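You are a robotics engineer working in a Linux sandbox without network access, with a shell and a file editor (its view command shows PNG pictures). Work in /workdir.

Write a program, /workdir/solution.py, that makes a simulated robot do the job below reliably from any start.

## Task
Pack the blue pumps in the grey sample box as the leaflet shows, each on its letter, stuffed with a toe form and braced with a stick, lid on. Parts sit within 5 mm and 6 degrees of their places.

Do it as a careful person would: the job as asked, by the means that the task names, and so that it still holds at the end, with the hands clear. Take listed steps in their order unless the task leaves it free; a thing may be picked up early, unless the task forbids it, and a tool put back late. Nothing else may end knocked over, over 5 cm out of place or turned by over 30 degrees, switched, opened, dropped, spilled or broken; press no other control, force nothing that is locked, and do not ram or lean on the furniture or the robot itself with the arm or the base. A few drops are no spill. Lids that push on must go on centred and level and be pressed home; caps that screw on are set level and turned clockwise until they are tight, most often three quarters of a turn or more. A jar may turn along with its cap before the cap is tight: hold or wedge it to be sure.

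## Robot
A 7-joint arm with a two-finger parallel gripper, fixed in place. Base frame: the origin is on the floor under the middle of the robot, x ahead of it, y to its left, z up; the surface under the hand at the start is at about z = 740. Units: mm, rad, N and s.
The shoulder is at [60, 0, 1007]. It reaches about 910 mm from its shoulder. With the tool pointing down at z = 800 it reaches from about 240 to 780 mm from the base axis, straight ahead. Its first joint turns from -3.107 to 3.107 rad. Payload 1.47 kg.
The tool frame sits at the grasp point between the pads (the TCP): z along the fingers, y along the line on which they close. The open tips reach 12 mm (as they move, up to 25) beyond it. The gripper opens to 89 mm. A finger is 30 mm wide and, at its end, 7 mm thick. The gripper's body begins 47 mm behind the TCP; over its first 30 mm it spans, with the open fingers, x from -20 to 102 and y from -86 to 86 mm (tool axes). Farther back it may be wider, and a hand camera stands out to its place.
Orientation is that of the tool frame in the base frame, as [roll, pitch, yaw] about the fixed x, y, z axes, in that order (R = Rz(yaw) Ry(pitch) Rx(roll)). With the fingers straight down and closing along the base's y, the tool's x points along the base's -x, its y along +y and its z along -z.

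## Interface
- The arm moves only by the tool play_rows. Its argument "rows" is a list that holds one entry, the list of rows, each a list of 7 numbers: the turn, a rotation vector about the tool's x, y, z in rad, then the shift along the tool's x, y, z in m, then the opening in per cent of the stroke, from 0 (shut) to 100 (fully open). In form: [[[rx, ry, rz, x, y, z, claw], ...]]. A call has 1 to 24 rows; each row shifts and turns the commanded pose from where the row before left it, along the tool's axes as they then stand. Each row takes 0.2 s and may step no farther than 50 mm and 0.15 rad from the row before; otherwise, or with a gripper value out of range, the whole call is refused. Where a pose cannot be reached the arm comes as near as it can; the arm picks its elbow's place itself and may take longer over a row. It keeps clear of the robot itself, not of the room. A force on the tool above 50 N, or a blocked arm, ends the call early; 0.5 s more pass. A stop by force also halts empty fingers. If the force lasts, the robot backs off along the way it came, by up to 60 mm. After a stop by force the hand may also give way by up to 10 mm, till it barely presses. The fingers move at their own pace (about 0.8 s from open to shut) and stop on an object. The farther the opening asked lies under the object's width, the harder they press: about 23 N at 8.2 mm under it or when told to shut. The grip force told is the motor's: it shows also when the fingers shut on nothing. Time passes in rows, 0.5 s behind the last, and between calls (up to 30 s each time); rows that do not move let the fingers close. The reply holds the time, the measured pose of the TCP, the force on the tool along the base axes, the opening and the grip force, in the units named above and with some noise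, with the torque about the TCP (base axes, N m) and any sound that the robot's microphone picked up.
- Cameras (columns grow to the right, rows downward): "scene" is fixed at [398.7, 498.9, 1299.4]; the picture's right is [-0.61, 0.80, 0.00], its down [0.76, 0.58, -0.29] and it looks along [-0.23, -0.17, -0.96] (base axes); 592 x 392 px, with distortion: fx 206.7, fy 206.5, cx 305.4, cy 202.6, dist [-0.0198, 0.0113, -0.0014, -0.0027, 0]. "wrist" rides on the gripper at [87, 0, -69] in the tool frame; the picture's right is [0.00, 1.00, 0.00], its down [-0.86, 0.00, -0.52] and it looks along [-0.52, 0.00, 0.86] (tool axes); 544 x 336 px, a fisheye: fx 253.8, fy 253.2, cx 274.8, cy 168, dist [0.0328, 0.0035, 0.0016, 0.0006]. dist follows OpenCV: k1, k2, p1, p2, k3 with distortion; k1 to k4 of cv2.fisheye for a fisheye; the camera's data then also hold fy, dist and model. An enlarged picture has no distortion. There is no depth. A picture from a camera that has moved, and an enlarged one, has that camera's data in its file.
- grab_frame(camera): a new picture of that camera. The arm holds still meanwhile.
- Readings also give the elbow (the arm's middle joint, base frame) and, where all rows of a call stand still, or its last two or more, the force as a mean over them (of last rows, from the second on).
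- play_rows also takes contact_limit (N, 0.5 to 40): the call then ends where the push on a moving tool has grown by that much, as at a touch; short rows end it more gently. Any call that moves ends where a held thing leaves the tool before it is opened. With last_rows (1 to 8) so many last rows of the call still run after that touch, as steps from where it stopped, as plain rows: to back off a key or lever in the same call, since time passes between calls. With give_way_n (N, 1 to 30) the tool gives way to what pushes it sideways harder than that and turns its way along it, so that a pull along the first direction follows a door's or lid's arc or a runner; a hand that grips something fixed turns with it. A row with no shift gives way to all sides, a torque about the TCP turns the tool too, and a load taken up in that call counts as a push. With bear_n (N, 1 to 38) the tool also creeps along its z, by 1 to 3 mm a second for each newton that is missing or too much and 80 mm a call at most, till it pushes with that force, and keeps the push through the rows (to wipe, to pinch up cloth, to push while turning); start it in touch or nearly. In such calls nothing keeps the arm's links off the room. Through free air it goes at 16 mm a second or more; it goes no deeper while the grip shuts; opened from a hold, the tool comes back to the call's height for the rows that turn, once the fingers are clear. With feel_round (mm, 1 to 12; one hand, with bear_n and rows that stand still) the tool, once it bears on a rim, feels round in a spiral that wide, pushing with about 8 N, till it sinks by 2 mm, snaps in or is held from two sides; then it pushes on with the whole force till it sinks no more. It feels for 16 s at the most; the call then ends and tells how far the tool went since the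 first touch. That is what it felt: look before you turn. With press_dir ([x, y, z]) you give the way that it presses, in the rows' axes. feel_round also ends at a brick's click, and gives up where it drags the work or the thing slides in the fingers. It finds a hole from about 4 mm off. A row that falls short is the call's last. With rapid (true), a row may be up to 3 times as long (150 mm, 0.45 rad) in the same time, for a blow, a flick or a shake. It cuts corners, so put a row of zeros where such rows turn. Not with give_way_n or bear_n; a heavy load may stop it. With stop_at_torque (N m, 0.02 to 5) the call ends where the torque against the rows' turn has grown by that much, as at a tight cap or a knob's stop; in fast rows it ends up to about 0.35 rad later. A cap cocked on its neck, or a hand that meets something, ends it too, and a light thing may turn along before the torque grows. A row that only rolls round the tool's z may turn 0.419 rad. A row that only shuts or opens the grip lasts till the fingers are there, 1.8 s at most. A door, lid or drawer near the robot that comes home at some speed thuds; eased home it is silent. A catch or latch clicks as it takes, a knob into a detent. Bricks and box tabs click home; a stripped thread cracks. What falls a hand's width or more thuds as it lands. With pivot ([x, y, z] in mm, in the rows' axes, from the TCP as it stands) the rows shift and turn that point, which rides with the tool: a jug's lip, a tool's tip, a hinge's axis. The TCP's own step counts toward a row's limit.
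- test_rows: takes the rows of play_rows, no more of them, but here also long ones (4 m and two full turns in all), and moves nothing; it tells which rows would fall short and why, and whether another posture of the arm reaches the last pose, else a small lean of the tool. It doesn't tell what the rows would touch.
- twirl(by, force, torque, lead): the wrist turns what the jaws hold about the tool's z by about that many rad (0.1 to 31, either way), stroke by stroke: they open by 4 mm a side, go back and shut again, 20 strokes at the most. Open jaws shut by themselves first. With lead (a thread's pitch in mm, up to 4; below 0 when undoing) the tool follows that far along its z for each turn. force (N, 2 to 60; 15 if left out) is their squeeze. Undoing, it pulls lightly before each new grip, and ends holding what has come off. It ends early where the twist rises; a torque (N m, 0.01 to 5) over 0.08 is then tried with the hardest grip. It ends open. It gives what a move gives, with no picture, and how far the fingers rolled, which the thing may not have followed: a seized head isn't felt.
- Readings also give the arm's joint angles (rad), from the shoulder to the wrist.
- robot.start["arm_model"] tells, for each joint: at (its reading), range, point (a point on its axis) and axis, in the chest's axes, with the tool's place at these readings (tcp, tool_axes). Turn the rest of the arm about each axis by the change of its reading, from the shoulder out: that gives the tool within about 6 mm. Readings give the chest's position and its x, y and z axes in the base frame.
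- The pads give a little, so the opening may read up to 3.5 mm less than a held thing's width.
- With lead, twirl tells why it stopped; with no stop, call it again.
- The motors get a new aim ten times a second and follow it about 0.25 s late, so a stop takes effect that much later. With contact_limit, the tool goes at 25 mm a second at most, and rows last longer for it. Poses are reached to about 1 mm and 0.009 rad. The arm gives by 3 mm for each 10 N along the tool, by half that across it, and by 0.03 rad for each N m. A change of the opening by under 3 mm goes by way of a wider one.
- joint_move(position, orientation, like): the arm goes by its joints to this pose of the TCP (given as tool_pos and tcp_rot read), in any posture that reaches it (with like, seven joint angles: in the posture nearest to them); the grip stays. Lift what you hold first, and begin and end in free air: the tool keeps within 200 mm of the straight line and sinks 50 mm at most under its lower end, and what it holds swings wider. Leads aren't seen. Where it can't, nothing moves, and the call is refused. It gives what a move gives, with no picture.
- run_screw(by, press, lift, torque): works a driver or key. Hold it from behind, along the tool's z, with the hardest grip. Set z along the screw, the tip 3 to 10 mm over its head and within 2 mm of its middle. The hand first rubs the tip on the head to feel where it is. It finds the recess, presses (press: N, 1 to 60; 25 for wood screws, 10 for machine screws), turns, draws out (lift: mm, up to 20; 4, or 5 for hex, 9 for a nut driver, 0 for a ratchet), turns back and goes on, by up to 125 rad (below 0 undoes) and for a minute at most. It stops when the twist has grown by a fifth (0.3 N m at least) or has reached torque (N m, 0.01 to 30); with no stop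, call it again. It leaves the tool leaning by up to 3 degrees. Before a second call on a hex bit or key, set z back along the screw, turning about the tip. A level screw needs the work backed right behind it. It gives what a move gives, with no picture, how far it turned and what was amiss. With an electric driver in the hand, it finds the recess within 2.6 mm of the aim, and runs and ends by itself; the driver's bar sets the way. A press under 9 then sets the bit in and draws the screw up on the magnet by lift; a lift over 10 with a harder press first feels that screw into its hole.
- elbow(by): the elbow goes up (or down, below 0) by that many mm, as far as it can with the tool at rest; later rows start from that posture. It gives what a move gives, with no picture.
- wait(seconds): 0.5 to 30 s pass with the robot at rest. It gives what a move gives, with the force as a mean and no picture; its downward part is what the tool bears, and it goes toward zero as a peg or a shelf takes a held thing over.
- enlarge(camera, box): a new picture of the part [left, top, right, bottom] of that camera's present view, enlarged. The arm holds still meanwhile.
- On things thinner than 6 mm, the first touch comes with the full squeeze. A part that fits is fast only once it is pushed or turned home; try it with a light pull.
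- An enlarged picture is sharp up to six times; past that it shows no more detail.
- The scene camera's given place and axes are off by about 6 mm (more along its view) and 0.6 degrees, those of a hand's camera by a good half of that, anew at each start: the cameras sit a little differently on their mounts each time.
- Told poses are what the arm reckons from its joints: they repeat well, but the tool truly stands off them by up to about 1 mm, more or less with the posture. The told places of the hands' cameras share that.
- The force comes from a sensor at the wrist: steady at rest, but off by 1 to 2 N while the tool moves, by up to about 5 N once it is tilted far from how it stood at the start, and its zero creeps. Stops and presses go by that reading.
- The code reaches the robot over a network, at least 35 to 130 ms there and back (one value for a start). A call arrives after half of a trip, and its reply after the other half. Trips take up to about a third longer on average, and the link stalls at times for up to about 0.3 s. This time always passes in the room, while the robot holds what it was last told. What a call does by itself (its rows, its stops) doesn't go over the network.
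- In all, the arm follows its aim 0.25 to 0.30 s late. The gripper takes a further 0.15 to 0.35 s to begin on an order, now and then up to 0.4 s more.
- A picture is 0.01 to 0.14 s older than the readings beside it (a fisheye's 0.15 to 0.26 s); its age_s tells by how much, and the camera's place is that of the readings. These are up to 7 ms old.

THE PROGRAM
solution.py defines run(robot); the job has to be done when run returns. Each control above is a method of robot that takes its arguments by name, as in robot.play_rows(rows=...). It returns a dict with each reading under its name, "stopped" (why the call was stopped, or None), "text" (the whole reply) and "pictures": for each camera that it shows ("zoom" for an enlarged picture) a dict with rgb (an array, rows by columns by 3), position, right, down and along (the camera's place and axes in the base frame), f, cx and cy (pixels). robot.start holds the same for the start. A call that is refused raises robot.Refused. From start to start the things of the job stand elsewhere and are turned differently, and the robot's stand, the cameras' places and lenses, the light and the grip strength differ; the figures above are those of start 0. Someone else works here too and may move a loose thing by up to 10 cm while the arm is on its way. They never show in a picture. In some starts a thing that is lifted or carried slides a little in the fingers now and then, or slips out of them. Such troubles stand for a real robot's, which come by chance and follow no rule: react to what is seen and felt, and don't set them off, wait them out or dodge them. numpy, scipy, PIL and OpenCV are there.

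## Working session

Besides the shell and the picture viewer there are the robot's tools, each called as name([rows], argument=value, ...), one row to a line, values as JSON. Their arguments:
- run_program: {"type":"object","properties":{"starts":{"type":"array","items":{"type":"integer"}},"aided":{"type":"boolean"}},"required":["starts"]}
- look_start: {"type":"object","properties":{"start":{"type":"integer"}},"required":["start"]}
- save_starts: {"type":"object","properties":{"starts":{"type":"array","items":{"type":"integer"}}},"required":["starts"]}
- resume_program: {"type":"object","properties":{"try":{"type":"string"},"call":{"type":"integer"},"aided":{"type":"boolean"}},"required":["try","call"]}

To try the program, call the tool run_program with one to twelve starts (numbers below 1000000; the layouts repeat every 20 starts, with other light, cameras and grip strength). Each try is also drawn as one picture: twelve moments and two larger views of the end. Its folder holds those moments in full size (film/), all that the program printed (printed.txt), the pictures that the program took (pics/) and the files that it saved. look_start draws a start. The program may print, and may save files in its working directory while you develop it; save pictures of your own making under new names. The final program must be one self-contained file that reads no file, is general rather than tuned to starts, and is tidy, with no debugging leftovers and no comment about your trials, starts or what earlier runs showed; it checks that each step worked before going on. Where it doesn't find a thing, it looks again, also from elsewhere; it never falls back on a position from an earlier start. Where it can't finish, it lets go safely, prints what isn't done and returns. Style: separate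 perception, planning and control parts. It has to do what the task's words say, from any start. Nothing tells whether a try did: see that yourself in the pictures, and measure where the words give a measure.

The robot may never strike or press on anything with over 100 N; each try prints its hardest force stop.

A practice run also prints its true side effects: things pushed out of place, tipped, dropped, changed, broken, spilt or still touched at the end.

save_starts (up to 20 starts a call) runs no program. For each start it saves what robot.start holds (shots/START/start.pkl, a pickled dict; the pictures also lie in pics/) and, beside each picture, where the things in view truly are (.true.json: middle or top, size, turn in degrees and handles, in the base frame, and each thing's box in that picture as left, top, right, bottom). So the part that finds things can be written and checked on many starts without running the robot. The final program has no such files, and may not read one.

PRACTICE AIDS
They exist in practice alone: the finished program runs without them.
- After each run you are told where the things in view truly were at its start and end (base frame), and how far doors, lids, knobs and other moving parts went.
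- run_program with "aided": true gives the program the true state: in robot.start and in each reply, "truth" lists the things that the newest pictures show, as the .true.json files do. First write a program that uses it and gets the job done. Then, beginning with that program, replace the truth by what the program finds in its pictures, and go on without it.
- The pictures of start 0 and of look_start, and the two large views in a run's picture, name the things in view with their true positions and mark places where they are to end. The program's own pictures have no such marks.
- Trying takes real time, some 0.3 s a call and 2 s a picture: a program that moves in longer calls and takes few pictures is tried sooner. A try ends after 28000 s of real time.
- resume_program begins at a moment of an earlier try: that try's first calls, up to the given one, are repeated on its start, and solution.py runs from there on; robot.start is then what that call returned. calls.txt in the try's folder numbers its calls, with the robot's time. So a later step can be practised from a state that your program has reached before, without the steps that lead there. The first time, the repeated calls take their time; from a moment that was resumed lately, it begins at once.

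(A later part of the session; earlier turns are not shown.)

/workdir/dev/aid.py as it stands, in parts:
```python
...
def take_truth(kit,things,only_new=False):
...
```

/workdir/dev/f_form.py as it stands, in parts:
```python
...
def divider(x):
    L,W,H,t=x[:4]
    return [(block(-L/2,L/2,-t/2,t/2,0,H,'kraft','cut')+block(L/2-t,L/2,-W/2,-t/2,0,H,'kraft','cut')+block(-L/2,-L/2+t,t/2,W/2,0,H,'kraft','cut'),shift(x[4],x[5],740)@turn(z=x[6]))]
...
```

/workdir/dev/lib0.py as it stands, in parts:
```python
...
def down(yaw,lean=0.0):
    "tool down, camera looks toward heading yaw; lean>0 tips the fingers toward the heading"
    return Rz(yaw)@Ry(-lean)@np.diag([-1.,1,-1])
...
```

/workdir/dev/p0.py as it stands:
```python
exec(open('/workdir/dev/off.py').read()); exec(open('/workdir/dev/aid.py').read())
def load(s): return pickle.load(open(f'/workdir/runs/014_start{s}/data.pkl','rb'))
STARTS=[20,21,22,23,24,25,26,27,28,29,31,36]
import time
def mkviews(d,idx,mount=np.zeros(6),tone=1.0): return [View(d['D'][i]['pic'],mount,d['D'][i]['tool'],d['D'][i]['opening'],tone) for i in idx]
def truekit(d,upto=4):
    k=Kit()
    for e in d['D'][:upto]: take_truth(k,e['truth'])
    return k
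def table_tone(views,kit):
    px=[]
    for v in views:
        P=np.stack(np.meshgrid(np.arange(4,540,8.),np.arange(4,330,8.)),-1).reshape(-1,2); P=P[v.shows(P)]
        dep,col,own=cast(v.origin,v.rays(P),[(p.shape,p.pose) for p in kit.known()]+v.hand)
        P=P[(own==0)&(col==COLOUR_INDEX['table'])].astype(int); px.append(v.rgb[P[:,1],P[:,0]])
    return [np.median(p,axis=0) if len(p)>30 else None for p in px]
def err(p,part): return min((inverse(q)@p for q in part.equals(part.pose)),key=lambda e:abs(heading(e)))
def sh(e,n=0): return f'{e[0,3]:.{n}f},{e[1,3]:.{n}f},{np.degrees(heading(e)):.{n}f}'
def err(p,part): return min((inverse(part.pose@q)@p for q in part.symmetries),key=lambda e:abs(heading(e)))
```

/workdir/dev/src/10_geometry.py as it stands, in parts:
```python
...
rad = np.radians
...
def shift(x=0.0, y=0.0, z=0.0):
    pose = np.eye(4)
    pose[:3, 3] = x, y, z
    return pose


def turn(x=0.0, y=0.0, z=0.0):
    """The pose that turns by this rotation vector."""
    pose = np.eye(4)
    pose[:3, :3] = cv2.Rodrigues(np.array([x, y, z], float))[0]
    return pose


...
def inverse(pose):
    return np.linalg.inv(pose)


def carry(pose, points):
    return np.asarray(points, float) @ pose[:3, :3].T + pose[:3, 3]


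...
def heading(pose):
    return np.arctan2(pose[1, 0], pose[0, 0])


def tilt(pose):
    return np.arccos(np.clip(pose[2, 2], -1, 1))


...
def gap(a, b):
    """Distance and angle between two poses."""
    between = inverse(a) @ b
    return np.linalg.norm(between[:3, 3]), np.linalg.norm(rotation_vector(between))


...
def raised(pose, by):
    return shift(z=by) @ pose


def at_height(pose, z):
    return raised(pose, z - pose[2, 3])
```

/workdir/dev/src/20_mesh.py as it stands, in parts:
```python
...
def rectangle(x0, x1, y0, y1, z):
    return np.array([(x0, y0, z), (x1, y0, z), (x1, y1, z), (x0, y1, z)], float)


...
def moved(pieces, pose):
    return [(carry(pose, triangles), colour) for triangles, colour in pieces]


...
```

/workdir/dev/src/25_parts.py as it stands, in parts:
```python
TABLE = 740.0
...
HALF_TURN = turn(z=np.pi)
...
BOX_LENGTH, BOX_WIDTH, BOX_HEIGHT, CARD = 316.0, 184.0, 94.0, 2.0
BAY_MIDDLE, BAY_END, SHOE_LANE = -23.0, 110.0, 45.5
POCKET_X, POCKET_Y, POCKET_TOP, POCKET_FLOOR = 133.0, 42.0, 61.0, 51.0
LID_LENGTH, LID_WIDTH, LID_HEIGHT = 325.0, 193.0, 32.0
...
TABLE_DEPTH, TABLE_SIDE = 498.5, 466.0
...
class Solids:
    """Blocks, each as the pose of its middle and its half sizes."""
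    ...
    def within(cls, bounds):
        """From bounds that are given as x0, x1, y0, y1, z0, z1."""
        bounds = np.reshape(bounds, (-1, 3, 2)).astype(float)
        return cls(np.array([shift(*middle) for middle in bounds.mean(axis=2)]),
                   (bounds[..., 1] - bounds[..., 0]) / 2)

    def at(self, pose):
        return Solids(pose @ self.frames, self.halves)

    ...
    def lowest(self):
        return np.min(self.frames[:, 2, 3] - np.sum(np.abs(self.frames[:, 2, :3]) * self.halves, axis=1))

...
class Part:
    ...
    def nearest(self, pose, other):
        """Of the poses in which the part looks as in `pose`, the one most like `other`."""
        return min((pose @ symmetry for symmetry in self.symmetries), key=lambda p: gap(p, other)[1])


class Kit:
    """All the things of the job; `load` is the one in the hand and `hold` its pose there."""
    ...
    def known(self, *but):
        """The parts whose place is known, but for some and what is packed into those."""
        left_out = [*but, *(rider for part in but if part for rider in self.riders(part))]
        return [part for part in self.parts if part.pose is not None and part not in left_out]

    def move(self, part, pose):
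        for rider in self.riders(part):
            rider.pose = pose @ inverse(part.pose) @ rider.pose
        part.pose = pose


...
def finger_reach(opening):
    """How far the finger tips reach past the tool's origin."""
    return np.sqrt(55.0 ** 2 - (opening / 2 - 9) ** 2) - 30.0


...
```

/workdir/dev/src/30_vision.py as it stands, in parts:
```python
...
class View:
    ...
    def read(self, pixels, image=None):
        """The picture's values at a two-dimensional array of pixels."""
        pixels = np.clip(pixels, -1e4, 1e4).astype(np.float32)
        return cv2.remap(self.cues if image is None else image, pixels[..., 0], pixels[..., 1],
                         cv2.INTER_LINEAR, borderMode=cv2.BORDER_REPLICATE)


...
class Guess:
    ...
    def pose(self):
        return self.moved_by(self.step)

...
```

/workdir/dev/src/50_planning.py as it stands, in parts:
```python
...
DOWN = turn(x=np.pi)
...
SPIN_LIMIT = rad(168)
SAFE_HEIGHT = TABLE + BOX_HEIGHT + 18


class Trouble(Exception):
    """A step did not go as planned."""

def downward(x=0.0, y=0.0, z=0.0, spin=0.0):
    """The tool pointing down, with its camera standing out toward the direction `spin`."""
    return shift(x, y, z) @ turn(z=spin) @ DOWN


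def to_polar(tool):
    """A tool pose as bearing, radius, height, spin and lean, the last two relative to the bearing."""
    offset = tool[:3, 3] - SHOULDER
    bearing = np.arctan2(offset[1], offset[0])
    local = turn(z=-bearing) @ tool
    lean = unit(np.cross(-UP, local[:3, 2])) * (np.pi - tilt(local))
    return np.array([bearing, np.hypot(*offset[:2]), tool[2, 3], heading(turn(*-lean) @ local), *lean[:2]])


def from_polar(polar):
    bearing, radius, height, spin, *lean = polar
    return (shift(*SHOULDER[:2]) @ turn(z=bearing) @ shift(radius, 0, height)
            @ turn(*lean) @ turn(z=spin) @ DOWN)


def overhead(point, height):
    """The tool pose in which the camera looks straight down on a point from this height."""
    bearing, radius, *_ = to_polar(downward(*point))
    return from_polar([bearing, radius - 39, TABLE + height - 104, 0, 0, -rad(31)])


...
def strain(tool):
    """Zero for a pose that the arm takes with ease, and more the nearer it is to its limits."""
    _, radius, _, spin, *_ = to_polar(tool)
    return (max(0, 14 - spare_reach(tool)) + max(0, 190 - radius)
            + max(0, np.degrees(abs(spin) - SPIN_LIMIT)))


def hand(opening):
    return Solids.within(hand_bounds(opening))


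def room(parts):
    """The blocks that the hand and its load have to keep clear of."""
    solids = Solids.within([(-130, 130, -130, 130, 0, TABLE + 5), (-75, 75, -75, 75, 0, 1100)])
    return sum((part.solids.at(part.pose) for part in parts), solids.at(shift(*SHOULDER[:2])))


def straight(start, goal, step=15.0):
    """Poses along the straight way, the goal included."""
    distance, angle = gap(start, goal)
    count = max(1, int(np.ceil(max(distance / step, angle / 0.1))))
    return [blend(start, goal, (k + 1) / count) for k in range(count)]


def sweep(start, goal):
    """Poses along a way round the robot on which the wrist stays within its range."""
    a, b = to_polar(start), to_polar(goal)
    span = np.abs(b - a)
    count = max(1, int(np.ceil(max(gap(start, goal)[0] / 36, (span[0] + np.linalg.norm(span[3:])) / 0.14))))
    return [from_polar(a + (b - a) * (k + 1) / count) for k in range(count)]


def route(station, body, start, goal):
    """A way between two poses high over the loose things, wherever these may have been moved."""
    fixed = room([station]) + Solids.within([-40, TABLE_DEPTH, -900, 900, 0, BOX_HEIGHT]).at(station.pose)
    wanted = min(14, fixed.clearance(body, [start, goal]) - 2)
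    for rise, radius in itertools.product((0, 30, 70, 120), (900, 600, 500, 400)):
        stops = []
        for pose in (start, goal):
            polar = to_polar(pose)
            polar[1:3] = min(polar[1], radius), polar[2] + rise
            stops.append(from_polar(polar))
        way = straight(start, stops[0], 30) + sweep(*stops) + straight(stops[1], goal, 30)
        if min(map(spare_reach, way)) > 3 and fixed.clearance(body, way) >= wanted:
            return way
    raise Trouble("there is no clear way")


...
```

```bash
cd /workdir; python3 - <<'EOF'
p='dev/src/50_planning.py'; s=open(p).read()
a=s.index('def route(')
s=s[:a]+'''def overhead_room(station):
    """What bounds travel: the furniture, and loose things wherever they may have been moved."""
    layer = Solids.within([-40, TABLE_DEPTH, -900, 900, 0, BOX_HEIGHT + 10 - WIDE_BERTH])
    return room([station]) + layer.at(station.pose)


def route(station, body, start, goal):
    """A sweep well clear of everything, whose ends have straight ways to the two poses."""
    fixed = overhead_room(station)

    def ends(pose):
        needed = min(WIDE_BERTH, fixed.clearance(body, [pose])) - 1
        for offset in itertools.product((0, -90, -180, -280), (0, 90, -90), (0, 60, 130)):
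            end = shift(*station.pose[:3, :3] @ offset) @ pose
            leg = straight(pose, end)
            if (max(map(strain, leg)) <= strain(pose) + 4 and fixed.clearance(body, [end]) >= WIDE_BERTH
                    and fixed.clearance(body, leg) >= needed):
                yield np.linalg.norm(offset), end

    pairs = sorted(itertools.product(ends(start), ends(goal)), key=lambda pair: pair[0][0] + pair[1][0])
    for (_, first), (_, last) in pairs:
        way = sweep(first, last)
        if min(map(spare_reach, way)) > 3 and fixed.clearance(body, way) >= WIDE_BERTH - 1:
            return [first, *way]
    raise Trouble("there is no clear way")


def way_out(obstacles, body, first):
    """Poses that lead from close work up to the travelling height, and how clear they stay."""
    height = max(first[2, 3], first[2, 3] + SAFE_HEIGHT - body.at(first).lowest())
    enough = min(8, obstacles.clearance(body, [first]) - 1)
    options = []
    for distance, bearing in [(0, 0), *itertools.product((35, 70, 110), np.arange(8) * np.pi / 4)]:
        aside = shift(distance * np.cos(bearing), distance * np.sin(bearing)) @ first
        way = [first, aside, at_height(aside, height)]
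        margin = obstacles.clearance(body, straight(first, aside) + straight(aside, way[2]))
        margin = min(margin, 12 - strain(aside), 12 - strain(way[2]))
        if margin >= enough:
            return way, margin
        options.append((margin - distance / 30, len(options), way, margin))
    return max(options)[2:]


def awkwardness(obstacles, body, poses):
    """Zero for roomy poses within easy reach, and UNFIT or more for those that cannot be taken."""
    clearance, effort = obstacles.clearance(body, poses), max(map(strain, poses))
    return max(0, 12 - clearance) + effort + UNFIT * (clearance < 1.5 or effort > 8)


def about(point, rotation):
    """The pose that turns about an axis through this point."""
    return shift(*point) @ rotation @ shift(*np.negative(point))


class Task:
    """How a part is gripped, and how it gets to its seat in the part that takes it, its host.

    `grips` are (cost, tool pose in the part's frame).  `lead_in` lists the part's poses in the
    host's frame, from the one at which it is last looked at to the one at which it is let go.
    `openings` are those before the grip, in it and after it.
    """

    def __init__(self, part, host, seat, grips, openings, lead_in=None):
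        self.part, self.host, self.seat, self.grips = part, host, seat, grips
        self.opening, self.width, self.release = openings
        self.lead_in = lead_in or [raised(seat, 14), raised(seat, -0.5)]
        self.turns = [(0, symmetry) for symmetry in part.symmetries]
        self.standoff = 32

    def tool_path(self, hold):
        """The tool's poses along the lead-in when the part sits in it like this."""
        return [self.host.pose @ pose @ inverse(hold) for pose in self.lead_in]

    def misfit(self):
        """How far, in mm across and in degrees, the part is from its seat."""
        seat = self.host.pose @ self.seat
        off = inverse(seat) @ self.part.nearest(self.part.pose, seat)
        angle = np.arccos(min(off[0, 0], 1)) if self.part.name == "stick" else gap(np.eye(4), off)[1]
        return np.linalg.norm(off[:3, 3]), np.degrees(angle)


def divider_task(kit):
    grips = [(0, symmetry @ downward(50, 0, 72)) for symmetry in kit.divider.symmetries]
    return Task(kit.divider, kit.box, shift(BAY_MIDDLE, 0, CARD), grips, (30, 2.6, 14))


def pump_task(kit, pump, side):
    """A pump is pinched by that wall of its heel cup which will face the divider."""
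    seat = shift(BAY_MIDDLE, side * SHOE_LANE, CARD) @ turn(z=np.pi * (side < 0))
    grips = [(cost, downward(-68, -26.3, 69.4, rad(spin))) for cost, spin in ((0, 6), (8, 186))]
    return Task(pump, kit.box, seat, grips, (24, 5.7, 9), [seat @ shift(0, 1, z) for z in (14, -0.5)])


def form_task(form, pump, side):
    """A form is held by its fork and slid down the insole, rolled so that the hand clears the box."""
    y, roll = -4.3 * side, about((0, 0, 12), turn(x=rad(5 if side > 0 else 8)))
    grips = [(cost + lean / 3, about((-12.5, 0, 23), turn(y=rad(lean))) @ downward(-28, 0, 47.9, spin))
             for cost, spin in ((0, np.pi), (8, 0)) for lean in (0, 10, 20)]
    lead_in = [shift(x, y, z) @ roll for x, z in ((12, 22), (28, 15.5), (43, 11), (54, 8.8))]
    return Task(form, pump, shift(53, y, 5.5), grips, (32, 18, 23), lead_in)


def stick_task(stick, pump, side):
    """A stick comes down ahead of its seat, to pass the heel cup's rim, and drops into the fork."""
    seat = shift(39.5, -4.3 * side, 26) @ turn(y=rad(9)) @ shift(-75)
    lead_in = [shift(x, 0, z) @ seat @ turn(x=rad(10)) for x, z in ((6, 17), (0, 10), (0, 0))]
    task = Task(stick, pump, seat, [(0, downward(24, 0, 19.7)), (1, downward(20, 0, 19.7))], (20, 7, 13), lead_in)
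    task.turns = [(abs(roll) / 10, flip @ turn(x=rad(roll))) for flip in stick.symmetries for roll in range(-30, 31, 6)]
    return task


def pocket_task(kit, part, side, tips, drop):
    """A thing for a pocket is held by its ends, with the finger tips `tips` mm over its foot."""
    length = part.shape.high[0] - part.shape.low[0]
    seat = shift(POCKET_X, side * POCKET_Y, POCKET_FLOOR) @ turn(z=np.pi / 2)
    grips = [(abs(lean) / 3, shift(z=tips + 15.5 * abs(np.sin(rad(lean)))) @ turn(x=rad(lean))
              @ downward(0, 0, finger_reach(length), spin))
             for spin in (np.pi / 2, -np.pi / 2) for lean in (0, 10, -10, 20, -20) if abs(lean) <= 2 * tips]
    return Task(part, kit.box, seat, grips, (length + 14, length, length + 6), [raised(seat, 18), raised(seat, drop)])


def lid_task(kit):
    """The lid is held by one end, hooked over the box's far end and let down."""
    def tilted(ahead, above):
        end = LID_LENGTH / 2 - CARD
        return shift(ahead - end, 0, BOX_HEIGHT + above) @ turn(y=rad(8)) @ shift(end)

    grip = shift(14 - finger_reach(LID_HEIGHT) - LID_LENGTH / 2, 0, LID_HEIGHT / 2) @ turn(y=np.pi / 2) @ turn(z=np.pi / 2)
    task = Task(kit.lid, kit.box, shift(z=BOX_HEIGHT + CARD - LID_HEIGHT), [(0, grip)], (50, LID_HEIGHT, 38),
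                [tilted(5, 58), tilted(5, 22), tilted(2, 22)])
    task.standoff = 45
    return task


def packing_order(kit):
    """The leaflet's steps. The left pump and the carton go on the box's +y side."""
    sides = (1, -1)
    return [divider_task(kit),
            *(pump_task(kit, pump, side) for pump, side in zip(kit.pumps, sides)),
            *map(form_task, kit.forms, kit.pumps, sides),
            *map(stick_task, kit.sticks, kit.pumps, sides),
            pocket_task(kit, kit.carton, 1, 13, -0.5), pocket_task(kit, kit.sachet, -1, 8.5, 3.5),
            lid_task(kit)]


def seat_cost(kit, task, hold):
    """How awkward it is to bring a part to its seat when it sits in the hand like this."""
    path = task.tool_path(hold)
    snug = room([kit.box]).clearance(hand(task.release), path)
    return awkwardness(room([kit.station]), hand(task.release), path) + max(0, 2 - snug) + UNFIT * (snug < -3)


def rank_grips(kit, task, pose):
    """(cost, tool pose in the part's frame, resulting hold) for a part in this pose, best first."""
    around, body = room(kit.known(task.part)), hand(task.opening)
    options = []
    for cost, grip in task.grips:
        cost += seat_cost(kit, task, inverse(grip))
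        for extra, turned in task.turns if cost < UNFIT else ():
            tool = pose @ turned @ grip
            poses = [tool, tool @ shift(z=-task.standoff)]
            options.append((cost + extra + awkwardness(around, body, poses), turned @ grip, inverse(grip)))
    return sorted((option for option in options if option[0] < UNFIT), key=lambda option: option[0])


def plan_pick(kit, task):
    """The grip, the hold and the way down to it, for a part as it lies; None if there is none."""
    around = room(kit.known(task.part))
    for _, grip, hold in rank_grips(kit, task, task.part.pose)[:6]:
        way, margin = way_out(around, hand(task.opening), task.part.pose @ grip @ shift(z=-task.standoff))
        if margin > 1.5:
            return grip, hold, way[::-1]
    return None


def plan_drag(kit, task):
    """The way down onto a part that cannot be gripped where it lies, and the shift that helps."""
    part, body = task.part, hand(TOUCH_OPENING)
    around, loose = room(kit.known(part)), room(kit.known(part, kit.station))
    top = carry(part.pose, (0, 0, part.shape.high[2]))
    bearing, radius, *_ = to_polar(downward(*top))
    touches = []
    for spin, lean in itertools.product(range(-150, 151, 30), (0, 10, 20, 30)):
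        tool = from_polar([bearing, radius, top[2], rad(spin), 0, -rad(lean)]) @ shift(z=-finger_reach(TOUCH_OPENING))
        tips = carry(tool, rectangle(-15.5, 15.5, -9, 9, finger_reach(TOUCH_OPENING)))
        tool = shift(*top - tips[tips[:, 2] < tips[:, 2].min() + 1.5].mean(axis=0)) @ tool
        touches.append((lean / 5 + abs(spin) / 90 + awkwardness(around, body, [tool, raised(tool, 20)]), tool))
    cost, touch = min(touches, key=lambda option: option[0])
    way, margin = way_out(around, body, raised(touch, 20))
    if cost >= UNFIT or margin < 1.5:
        raise Trouble(f"the {part.name} is out of reach")
    snug = min(6, loose.clearance(part.solids, [part.pose]) - 0.5, around.clearance(part.solids, [raised(part.pose, 8)]) - 0.5)
    best = UNFIT, None
    for distance, bearing in itertools.product(range(15, 200, 10), np.arange(24) * np.pi / 12):
        if distance / 15 > best[0]:
            break
        slide = shift(*kit.station.pose[:3, :3] @ (distance * np.cos(bearing), distance * np.sin(bearing), 0))
        x, y, _ = carry(inverse(kit.station.pose) @ slide, top)
        path = straight(part.pose, slide @ part.pose)
        if (x > 60 and abs(y) < TABLE_SIDE - 60 and loose.clearance(part.solids, path) >= snug
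                and around.clearance(part.solids, [raised(pose, 8) for pose in path]) >= snug
                and awkwardness(around, body, straight(touch, slide @ touch)) < UNFIT):
            for cost, *_ in rank_grips(kit, task, slide @ part.pose)[:1]:
                best = min(best, (cost + distance / 15, slide), key=lambda option: option[0])
    if best[1] is None:
        raise Trouble(f"there is no room to grip the {part.name}")
    return way[::-1], touch, best[1]


'''
s=s.replace("SAFE_HEIGHT = TABLE + BOX_HEIGHT + 18\n","SAFE_HEIGHT = TABLE + BOX_HEIGHT + 18\nWIDE_BERTH = 25.0\nTOUCH_OPENING = 4.0\nUNFIT = 100.0\n")
open(p,'w').write(s)
EOF
cat > dev/t_plan.py <<'EOF'
exec(open('/workdir/dev/p0.py').read())
np.set_printoptions(precision=0)
def kits():
    for s in STARTS: yield s,truekit(load(s))
    for s in range(20):
        if s+20 in STARTS: continue
        k=Kit()
        for f in glob.glob(f'/workdir/shots/{s}/pics/*.true.json'):
            j=json.load(open(f)); take_truth(k,j if isinstance(j,list) else j['things'])
        if k.station.pose is None: k.station.pose=shift(210.3,210.3,740)@turn(z=np.pi/4) if abs(heading(k.box.pose)+np.pi/4)<.3 else shift(298.2,0,740)
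        yield s,k
for s,k in kits():
    o=[]; t=time.time(); here=overhead(k.box.pose[:3,3],420)
    for task in packing_order(k):
        p=task.part
        if p.pose is None or task.host.pose is None: o.append('?'); continue
        try:
            pl=plan_pick(k,task); m=''
            if pl is None:
                way,touch,sl=plan_drag(k,task); route(k.station,hand(4),here,way[0]); here=sl@way[0]
                p.pose=sl@p.pose; m=f'D{(inverse(k.station.pose)[:3,:3]@sl[:3,3])[:2]}'; pl=plan_pick(k,task)
            g,h,way=pl; c=rank_grips(k,task,p.pose)[0][0]
            route(k.station,hand(task.opening),here,way[0])
            body=hand(task.width)+p.solids.at(h); w,mg=way_out(room(k.known(p)),body,raised(p.pose@g,16))
            T=task.tool_path(h)[0]; here=raised(T,SAFE_HEIGHT-body.at(T).lowest()); r=route(k.station,body,w[2],here)
            o.append(f'{m}{c:.0f}/{mg:.0f}'); p.host=task.host; k.move(p,task.host.pose@task.seat)
        except Trouble as e: o.append(f'!{p.name}: {e}')
    print(s,*o,f'{time.time()-t:.1f}s')
EOF
python3 dev/t_plan.py 2>&1 | sed 's/np.float64//g;s/-0/0/g'
```

```text
20 0/12 0/12 0/12 4/12 0/12 4/12 7/12 D[-43.  12.]15/5 1/12 D[-63.  17.]0/11 6.4s
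21 0/12 0/12 0/12 9/7 0/12 3/12 7/11 !carton: the carton is out of reach 1/12 D[-65.   0.]0/10 3.8s
22 0/12 0/12 0/12 D[-24.   6.]4/12 0/12 3/12 7/9 !carton: the carton is out of reach 1/12 D[-65.   0.]0/12 4.4s
23 0/12 0/12 0/12 12/12 0/12 3/12 7/12 !carton: the carton is out of reach 1/12 D[-75.   0.]0/11 3.9s
24 0/12 1/12 0/12 4/12 0/12 3/12 4/12 D[-14.   4.]7/12 1/12 !lid: there is no room to grip the lid 5.2s
25 0/12 3/12 0/12 4/12 0/12 3/10 5/12 D[-4. 14.]7/12 1/12 !lid: there is no room to grip the lid 5.0s
26 0/12 0/12 0/12 10/12 0/12 4/12 7/12 !carton: the carton is out of reach 1/12 D[-65.   0.]0/10 3.6s
27 0/12 0/12 0/12 D[-34.  -9.]4/12 0/12 3/12 7/10 !carton: the carton is out of reach 1/12 D[-75.   0.]0/11 4.8s
28 0/12 3/12 0/12 17/12 0/12 4/12 7/12 !carton: the carton is out of reach 1/12 D[-53.  14.]0/12 3.6s
29 0/12 0/12 0/12 7/12 0/12 4/12 9/8 !carton: there is no room to grip the carton 1/12 !lid: there is no room to grip the lid 4.2s
31 0/12 0/12 0/12 D[-14. -53.]4/8 3/12 3/12 14/11 !carton: the carton is out of reach 1/12 D[-72. -19.]0/12 4.3s
36 7/12 3/12 0/12 8/12 0/12 3/12 7/12 7/12 1/12 D[-53.  14.]0/11 4.0s
10 2/12 3/12 0/12 4/12 0/12 3/11 5/9 D[-7. 13.]16/11 1/12 D[-65.   0.]0/10 4.9s
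12 0/12 0/12 0/12 7/12 0/12 0/11 3/12 !carton: the carton is out of reach 1/12 D[-75.   0.]0/12 3.8s
13 0/12 0/12 0/12 4/12 0/12 0/12 2/12 !carton: the carton is out of reach 1/12 D[-72. -19.]0/12 3.7s
14 7/12 0/12 0/12 6/12 0/12 0/12 2/12 D[ 0. 15.]7/12 1/12 D[-72.  19.]0/11 5.5s
15 0/12 0/12 0/12 0/12 ? 0/10 2/11 D[-12.  43.]7/10 1/12 D[-48.  27.]0/10 4.8s
17 0/12 0/12 0/12 17/12 0/12 0/12 3/12 D[-11.  11.]15/10 1/12 D[-63.  17.]0/10 5.4s
18 0/12 0/12 0/12 5/12 0/12 0/12 2/12 !carton: the carton is out of reach 1/12 D[-63.  17.]0/12 3.8s
19 0/12 0/12 0/12 4/12 0/12 0/12 3/12 D[ 0. 35.]10/9 1/12 D[-65.   0.]0/12 5.7s
```

```bash
cd /workdir; python3 - <<'EOF'
p='dev/src/50_planning.py'; s=open(p).read()
s=s.replace('''        self.lead_in = lead_in or [raised(seat, 14), raised(seat, -0.5)]
''','''        self.lead_ins = [lead_in or [raised(seat, 14), raised(seat, -0.5)]]
''')
a=s.index('    def tool_path'); b=s.index('    def misfit')
s=s[:a]+s[b:]
s=s.replace('''    task.standoff = 45
''','''    task.lead_ins.append([HALF_TURN @ pose for pose in task.lead_ins[0]])
    task.standoff = 45
''')
a=s.index('def seat_cost'); b=s.index('def rank_grips')
s=s[:a]+'''def plan_seat(kit, task, hold):
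    """The cost of bringing a part to its seat when it sits in the hand like this, and the lead-in."""
    options = []
    for lead_in in task.lead_ins:
        path = [task.host.pose @ pose @ inverse(hold) for pose in lead_in]
        snug = room([kit.box]).clearance(hand(task.release), path)
        cost = awkwardness(room([kit.station]), hand(task.release), path) + max(0, -snug) + UNFIT * (snug < -4)
        options.append((cost + len(options), lead_in))
    return min(options, key=lambda option: option[0])


'''+s[b:]
s=s.replace("cost += seat_cost(kit, task, inverse(grip))","cost += plan_seat(kit, task, inverse(grip))[0]")
s=s.replace("clearance < 1.5 or effort > 8","clearance < 3 or effort > 8").replace("if margin > 1.5:","if margin > 2:").replace("margin < 1.5:","margin < 2:")
a=s.index("    bearing, radius, *_ = to_polar(downward(*top))"); b=s.index("    cost, touch = min(touches")
s=s[:a]+'''    reach, directions, touches = finger_reach(TOUCH_OPENING), np.arange(8) * np.pi / 4, []
    for spin, (lean, toward) in itertools.product(directions, [(0, 0), *itertools.product((12, 24, 36), directions)]):
        tool = kit.station.pose @ turn(*rad(lean) * np.array([np.cos(toward), np.sin(toward)])) @ downward(spin=spin)
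        tips = carry(tool, rectangle(-15.5, 15.5, -9, 9, reach))
        tool = shift(*top - tips[tips[:, 2] < tips[:, 2].min() + 1.5].mean(axis=0)) @ tool
        cost = lean / 5 + abs(to_polar(tool)[3]) + 3 * np.ptp(tips[:, 2]) / 15
        touches.append((cost + awkwardness(around, body, [tool, raised(tool, 20)]), tool))
'''+s[b:]
s=s.replace("distance / 15","distance / 25")
s=s.replace("grips, (32, 18, 23), lead_in)","grips, (29, 18, 23), lead_in)")
open(p,'w').write(s)
p='dev/t_plan.py'; s=open(p).read()
s=s.replace("T=task.tool_path(h)[0]","T=task.host.pose@plan_seat(k,task,h)[1][0]@inverse(h)")
s=s.replace("            if pl is None:\n","""            if pl is None and 'form' in p.name:
                for c,g in task.grips[:3]: print('    ',sh(inverse(k.station.pose)@p.pose),[(q.name,i,j,round(c,1)) for q in k.known(p) for i in range(len(q.solids.halves)) for j in range(18) for B in [hand(29)] for c in [Solids(q.solids.frames[i:i+1],q.solids.halves[i:i+1]).at(q.pose).clearance(Solids(B.frames[j:j+1],B.halves[j:j+1]),[p.pose@g,p.pose@g@shift(z=-32)])] if c<3],round(strain(p.pose@g)))
            if pl is None:
""")
s=s.replace("m=f'D{(inverse(k.station.pose)[:3,:3]@sl[:3,3])[:2]}'","m=f'D{(inverse(k.station.pose)[:3,:3]@sl[:3,3])[:2]}L{180-np.degrees(tilt(touch)):.0f}:'")
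open(p,'w').write(s)
EOF
python3 dev/t_plan.py 2>&1 | sed 's/np.float64//g;s/-0/0/g'
```

```text
20 0/12 0/12 0/12 3/12 0/12 4/12 6/12 D[-43.  12.]L24:15/5 1/12 D[-63.  17.]L0:0/11 6.8s
21 0/12 0/12 0/12 9/7 0/12 3/12 5/11 !carton: the carton is out of reach 1/12 D[-65.   0.]L0:0/10 4.2s
     286,-228,-102 [('table', 2, 5, (-1.3)), ('table', 5, 5, (-6.4)), ('table', 5, 6, (-11.1)), ('table', 5, 14, (1.1))] 0
     286,-228,-102 [('table', 2, 5, (0.1)), ('table', 5, 5, (-2.1)), ('table', 5, 6, (-6.7))] 0
     286,-228,-102 [('table', 2, 5, (2.3)), ('table', 5, 5, (1.5)), ('table', 5, 6, (2.6))] 0
22 0/12 0/12 0/12 D[-24.   6.]L0:3/12 0/12 3/12 5/9 !carton: the carton is out of reach 1/12 D[-65.   0.]L0:0/12 5.6s
23 0/12 0/12 0/12 11/12 0/12 3/12 5/12 D[-25.  92.]L36:5/11 1/12 D[-75.   0.]L0:0/11 5.9s
24 0/12 1/12 0/12 3/12 0/12 3/12 3/12 D[-14.   4.]L24:7/12 1/12 !lid: there is no room to grip the lid 6.5s
25 0/12 3/12 0/12 3/12 0/12 3/10 4/12 D[-4. 14.]L24:7/12 1/12 !lid: there is no clear way 9.4s
26 0/12 0/12 0/12 10/12 0/12 4/12 5/12 D[ 0. 85.]L36:8/12 1/12 D[-65.   0.]L0:0/10 6.1s
     295,-202,-93 [('table', 2, 4, (1.4)), ('table', 2, 5, (-1.3)), ('table', 5, 4, (1.5)), ('table', 5, 5, (-8.0)), ('table', 5, 6, (-14.1)), ('table', 5, 14, (1.3)), ('box', 0, 14, (0.4)), ('box', 2, 14, (0.4))] 0
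     295,-202,-93 [('table', 2, 4, (1.9)), ('table', 2, 5, (-2.8)), ('table', 2, 6, (2.1)), ('table', 5, 4, (1.8)), ('table', 5, 5, (-7.7)), ('table', 5, 6, (-12.5))] 0
     295,-202,-93 [('table', 2, 4, (2.4)), ('table', 2, 5, (-6.1)), ('table', 2, 6, (-1.4)), ('table', 5, 4, (2.3)), ('table', 5, 5, (-7.6)), ('table', 5, 6, (-13.2))] 0
27 0/12 0/12 0/12 D[-34.  -9.]L0:3/12 0/12 3/12 5/10 D[-19.  72.]L24:15/7 1/12 D[-75.   0.]L0:0/11 8.2s
28 0/12 3/12 0/12 14/12 0/12 4/12 5/12 D[-46.  46.]L24:14/7 1/12 D[-53.  14.]L0:0/12 6.8s
29 0/12 0/12 0/12 6/12 0/12 4/12 8/8 !carton: there is no room to grip the carton 1/12 !lid: there is no clear way 9.1s
     332,-240,-95 [('table', 2, 0, (-10.8)), ('table', 2, 1, (-17.1)), ('table', 2, 2, (-2.7)), ('table', 2, 3, (-8.7)), ('table', 2, 4, (-8.3)), ('table', 2, 5, (-1.3)), ('table', 5, 0, (-10.9)), ('table', 5, 1, (-10.1)), ('table', 5, 2, (-14.2)), ('table', 5, 3, (-16.0)), ('table', 5, 4, (-17.8)), ('table', 5, 5, (-21.6)), ('table', 5, 6, (-21.6)), ('table', 5, 14, (-33.4)), ('table', 5, 15, (-27.0)), ('table', 5, 17, (-9.5)), ('box', 0, 14, (0.4)), ('box', 2, 14, (0.4))] 0
     332,-240,-95 [('table', 2, 0, (-10.2)), ('table', 2, 1, (-14.3)), ('table', 2, 2, (-6.7)), ('table', 2, 3, (-13.0)), ('table', 2, 4, (-7.3)), ('table', 2, 5, (0.3)), ('table', 5, 0, (-8.1)), ('table', 5, 1, (0.1)), ('table', 5, 2, (-1.0)), ('table', 5, 3, (-6.6)), ('table', 5, 4, (-8.6)), ('table', 5, 5, (-10.8)), ('table', 5, 6, (-9.8)), ('table', 5, 14, (-28.6)), ('table', 5, 15, (-22.0)), ('table', 5, 17, (0.4))] 0
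     332,-240,-95 [('table', 2, 0, (-9.6)), ('table', 2, 1, (-6.0)), ('table', 2, 2, (-9.3)), ('table', 2, 3, (-10.4)), ('table', 2, 4, (-4.4)), ('table', 2, 5, (2.6)), ('table', 5, 0, (0.6)), ('table', 5, 3, (1.9)), ('table', 5, 4, (1.1)), ('table', 5, 5, (0.8)), ('table', 5, 6, (2.7)), ('table', 5, 14, (-13.7)), ('table', 5, 15, (-2.2))] 0
31 0/12 0/12 0/12 D[-14. -53.]L12:3/8 3/12 3/12 12/11 D[-32.  56.]L24:0/3 1/12 D[-72. -19.]L0:0/12 7.2s
36 7/12 3/12 0/12 7/12 0/12 3/12 5/12 7/12 1/12 D[-53.  14.]L0:0/11 4.5s
10 2/12 3/12 0/12 3/12 0/12 3/11 4/9 D[ 0. 15.]L12:12/3 1/12 D[-65.   0.]L0:0/10 5.8s
12 0/12 0/12 0/12 6/12 0/12 0/11 2/12 !carton: there is no room to grip the carton 1/12 D[-75.   0.]L0:0/12 5.1s
13 0/12 0/12 0/12 3/12 0/12 0/12 0/12 D[ 0. 55.]L24:7/9 1/12 D[-72. -19.]L0:0/12 6.6s
14 7/12 0/12 0/12 6/12 0/12 0/12 1/12 D[ 0. 15.]L24:7/12 1/12 D[-72.  19.]L0:0/11 6.4s
15 0/12 0/12 0/12 0/12 ? 0/10 0/11 D[-14.  53.]L12:3/7 1/12 D[-48.  27.]L0:0/10 5.5s
17 0/12 0/12 0/12 14/12 0/12 0/12 1/12 D[-11.  11.]L24:15/10 1/12 D[-63.  17.]L0:0/10 6.5s
18 0/12 0/12 0/12 5/12 0/12 0/12 0/12 !carton: there is no room to grip the carton 1/12 D[-63.  17.]L0:0/12 5.2s
19 0/12 0/12 0/12 3/12 0/12 0/12 1/12 D[ 0. 35.]L12:10/9 1/12 D[-65.   0.]L0:0/12 6.4s
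```

```bash
cd /workdir; python3 - <<'EOF'
p='dev/src/50_planning.py'; s=open(p).read()
s=s.replace('''    """A tool pose as bearing, radius, height, spin and lean, the last two relative to the bearing."""''','''    """A tool pose as bearing, radius, height, spin from that bearing, and lean after that spin."""''')
s=s.replace('''    return np.array([bearing, np.hypot(*offset[:2]), tool[2, 3], heading(turn(*-lean) @ local), *lean[:2]])''','''    spin = heading(turn(*-lean) @ local)
    return np.array([bearing, np.hypot(*offset[:2]), tool[2, 3], spin, *carry(turn(z=-spin), lean)[:2]])''')
s=s.replace("@ turn(*lean) @ turn(z=spin) @ DOWN)","@ turn(z=spin) @ turn(*lean) @ DOWN)")
s=s.replace("cost + len(options), lead_in","cost + 5 * len(options), lead_in")
s=s.replace('''        self.standoff = 32
''','''        self.standoff = 32
        self.handholds = [(0, 0, part.shape.high[2])]
''')
s=s.replace('''    return Task(pump, kit.box, seat, grips, (24, 5.7, 9), [seat @ shift(0, 1, z) for z in (14, -0.5)])''','''    task = Task(pump, kit.box, seat, grips, (24, 5.7, 9), [seat @ shift(0, 1, z) for z in (14, -0.5)])
    task.handholds = [(60, 0, 35)]
    return task''')
s=s.replace('''    return Task(form, pump, shift(53, y, 5.5), grips, (29, 18, 23), lead_in)''','''    task = Task(form, pump, shift(53, y, 5.5), grips, (29, 18, 23), lead_in)
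    task.handholds = [(10, 0, 21.5)]
    return task''')
s=s.replace('''    return Task(part, kit.box, seat, grips, (length + 14, length, length + 6), [raised(seat, 18), raised(seat, drop)])''','''    task = Task(part, kit.box, seat, grips, (length + 14, length, length + 6), [raised(seat, 18), raised(seat, drop)])
    task.handholds += [(x, 0, part.shape.high[2]) for x in (14, -14)]
    return task''')
a=s.index('def plan_drag'); 
s=s[:a]+'''def touches(kit, task):
    """(cost, tool pose) for ways to set the finger tips on top of a part, best first."""
    part, body = task.part, hand(TOUCH_OPENING)
    around, itself = room(kit.known(part)), part.solids.at(part.pose)
    tips = rectangle(-15.5, 15.5, -9, 9, finger_reach(TOUCH_OPENING))
    directions, options = np.arange(12) * np.pi / 6, []
    for spin, (lean, toward) in itertools.product(directions, [(0, 0), *itertools.product((12, 24, 36), directions)]):
        tool = kit.station.pose @ turn(*rad(lean) * np.array([np.cos(toward), np.sin(toward)])) @ downward(spin=spin)
        corners = carry(tool, tips)
        lowest = corners[corners[:, 2] < corners[:, 2].min() + 2].mean(axis=0)
        for handhold in task.handholds:
            touch = shift(*carry(part.pose, handhold) - lowest) @ tool
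            cost = lean / 6 + abs(to_polar(touch)[3]) + np.ptp(corners[:, 2]) / 4 + abs(handhold[0]) / 10
            if strain(touch) < 8 and itself.clearance(body, [raised(touch, 5)]) > 0:
                options.append((cost + awkwardness(around, body, [touch, raised(touch, 20)]), touch))
    return sorted((option for option in options if option[0] < UNFIT), key=lambda option: option[0])


def helpful_slides(kit, task):
    """Shifts across the table after which a part can be gripped, best first."""
    part = task.part
    around, loose = room(kit.known(part)), room(kit.known(part, kit.station))

    def room_along(poses):
        return min(7, loose.clearance(part.solids, poses), around.clearance(part.solids, [raised(p, 8) for p in poses]))

    options, needed = [], room_along([part.pose]) - 1
    for bearing in np.arange(24) * np.pi / 12:
        for distance in range(20, 200, 12):
            slide = shift(*kit.station.pose[:3, :3] @ (distance * np.cos(bearing), distance * np.sin(bearing), 0))
            x, y, _ = (inverse(kit.station.pose) @ slide @ part.pose)[:3, 3]
            if x < 70 or abs(y) > TABLE_SIDE - 50 or room_along([slide @ part.pose]) < needed:
                break
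            options += [(cost + distance / 25, slide) for cost, *_ in rank_grips(kit, task, slide @ part.pose)[:1]]
    return sorted(options, key=lambda option: option[0])


def plan_drag(kit, task):
    """The way down onto a part that cannot be gripped where it lies, the touch and the shift."""
    around, body = room(kit.known(task.part)), hand(TOUCH_OPENING)
    slides = helpful_slides(kit, task)
    for _, touch in touches(kit, task)[:12]:
        way, margin = way_out(around, body, raised(touch, 20))
        for _, slide in slides[:10] if margin > 2 else ():
            if awkwardness(around, body, straight(touch, slide @ touch)) < UNFIT:
                return way[::-1], touch, slide
    raise Trouble(f"the {task.part.name} cannot be gripped where it lies")


'''
s=s.replace('''    around, body = room(kit.known(task.part)), hand(task.opening)
    options = []
    for cost, grip in task.grips:
        cost += plan_seat(kit, task, inverse(grip))[0]
        for extra, turned in task.turns if cost < UNFIT else ():
            tool = pose @ turned @ grip
            poses = [tool, tool @ shift(z=-task.standoff)]
            options.append((cost + extra + awkwardness(around, body, poses), turned @ grip, inverse(grip)))
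''','''    around, body = room(kit.known(task.part)), hand(task.opening)
    options = []
    for (cost, grip), (extra, turned) in itertools.product(task.grips, task.turns):
        tool = pose @ turned @ grip
        cost += extra + awkwardness(around, body, [tool, tool @ shift(z=-task.standoff)])
        if cost < UNFIT:
            options.append((cost + plan_seat(kit, task, inverse(grip))[0], turned @ grip, inverse(grip)))
''')
open(p,'w').write(s)
p='dev/t_plan.py'; s=open(p).read()
a=s.index("            if pl is None and 'form'"); b=s.index("            if pl is None:\n")
s=s[:a]+s[b:]
s=s.replace("    for task in packing_order(k):\n","    TS=packing_order(k)\n    for task in TS:\n")
s=s.replace("            pl=plan_pick(k,task); m=''\n","            if p is k.carton: k.lid.pose=plan_drag(k,TS[-1])[2]@k.lid.pose\n            pl=plan_pick(k,task); m=''\n")
s=s.replace("T=task.host.pose@plan_seat(k,task,h)[1][0]@inverse(h)","li=plan_seat(k,task,h)[1]; m+='F'*(li is not task.lead_ins[0]); T=task.host.pose@li[0]@inverse(h)")
open(p,'w').write(s)
EOF
python3 dev/t_plan.py 2>&1 | sed 's/np.float64//g;s/-0/0/g'
```

```text
20 0/12 0/12 0/12 3/12 0/12 4/12 6/12 D[-54.  14.]L24:7/12 1/12 0/12 6.7s
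21 0/12 0/12 0/12 9/7 0/12 3/12 5/11 D[-82.  82.]L36:0/12 1/12 0/10 6.4s
22 0/12 0/12 0/12 D[-31.   8.]L0:3/12 0/12 3/12 5/9 D[-21.  77.]L36:4/12 1/12 0/12 7.8s
23 0/12 0/12 0/12 11/12 0/12 3/12 5/12 D[-82.  82.]L36:3/12 1/12 0/12 6.3s
24 0/12 1/12 0/12 3/12 0/12 3/12 3/12 !carton: the lid cannot be gripped where it lies 1/12 !lid: the lid cannot be gripped where it lies 3.9s
25 0/12 3/12 0/12 3/12 0/12 3/10 4/12 D[-43.  11.]L24:3/9 1/12 !lid: there is no clear way 8.0s
26 0/12 0/12 0/12 10/12 0/12 4/12 5/12 D[ 0. 92.]L36:8/12 1/12 0/11 7.0s
27 0/12 0/12 0/12 D[-31.  -8.]L0:3/12 0/12 3/12 5/10 D[-65.  65.]L24:5/10 1/12 0/12 7.4s
28 0/12 3/12 0/12 14/12 0/12 4/12 5/12 D[-69.  40.]L24:10/9 1/12 0/12 6.2s
29 0/12 0/12 0/12 6/12 0/12 4/12 8/8 D[-92.   0.]L24:2/3 1/12 !lid: there is no clear way 7.6s
31 0/12 0/12 0/12 D[-14. -54.]L12:3/8 3/12 3/12 12/11 D[-34.  59.]L24:0/12 1/12 0/12 7.0s
36 7/12 3/12 0/12 7/12 0/12 3/12 5/12 7/12 1/12 0/12 3.9s
10 2/12 3/12 0/12 3/12 0/12 3/11 4/9 D[-66.  18.]L12:0/12 1/12 0/11 6.5s
12 0/12 0/12 0/12 6/12 0/12 0/11 2/12 D[-40.  69.]L24:3/10 1/12 0/12 6.5s
13 0/12 0/12 0/12 3/12 0/12 0/12 0/12 D[-100.   58.]L24:0/5 1/12 0/12 6.9s
14 7/12 0/12 0/12 6/12 0/12 0/12 1/12 D[-31.   8.]L24:3/10 1/12 0/12 6.9s
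15 0/12 0/12 0/12 0/12 ? 0/10 0/11 D[-14.  54.]L12:3/12 1/12 0/11 6.6s
17 0/12 0/12 0/12 14/12 0/12 0/12 1/12 D[-31.   8.]L24:8/10 1/12 0/11 6.5s
18 0/12 0/12 0/12 5/12 0/12 0/12 0/12 D[-40.  69.]L12:3/12 1/12 0/10 6.2s
19 0/12 0/12 0/12 3/12 0/12 0/12 1/12 D[-31.  31.]L12:0/8 1/12 0/12 6.6s
```

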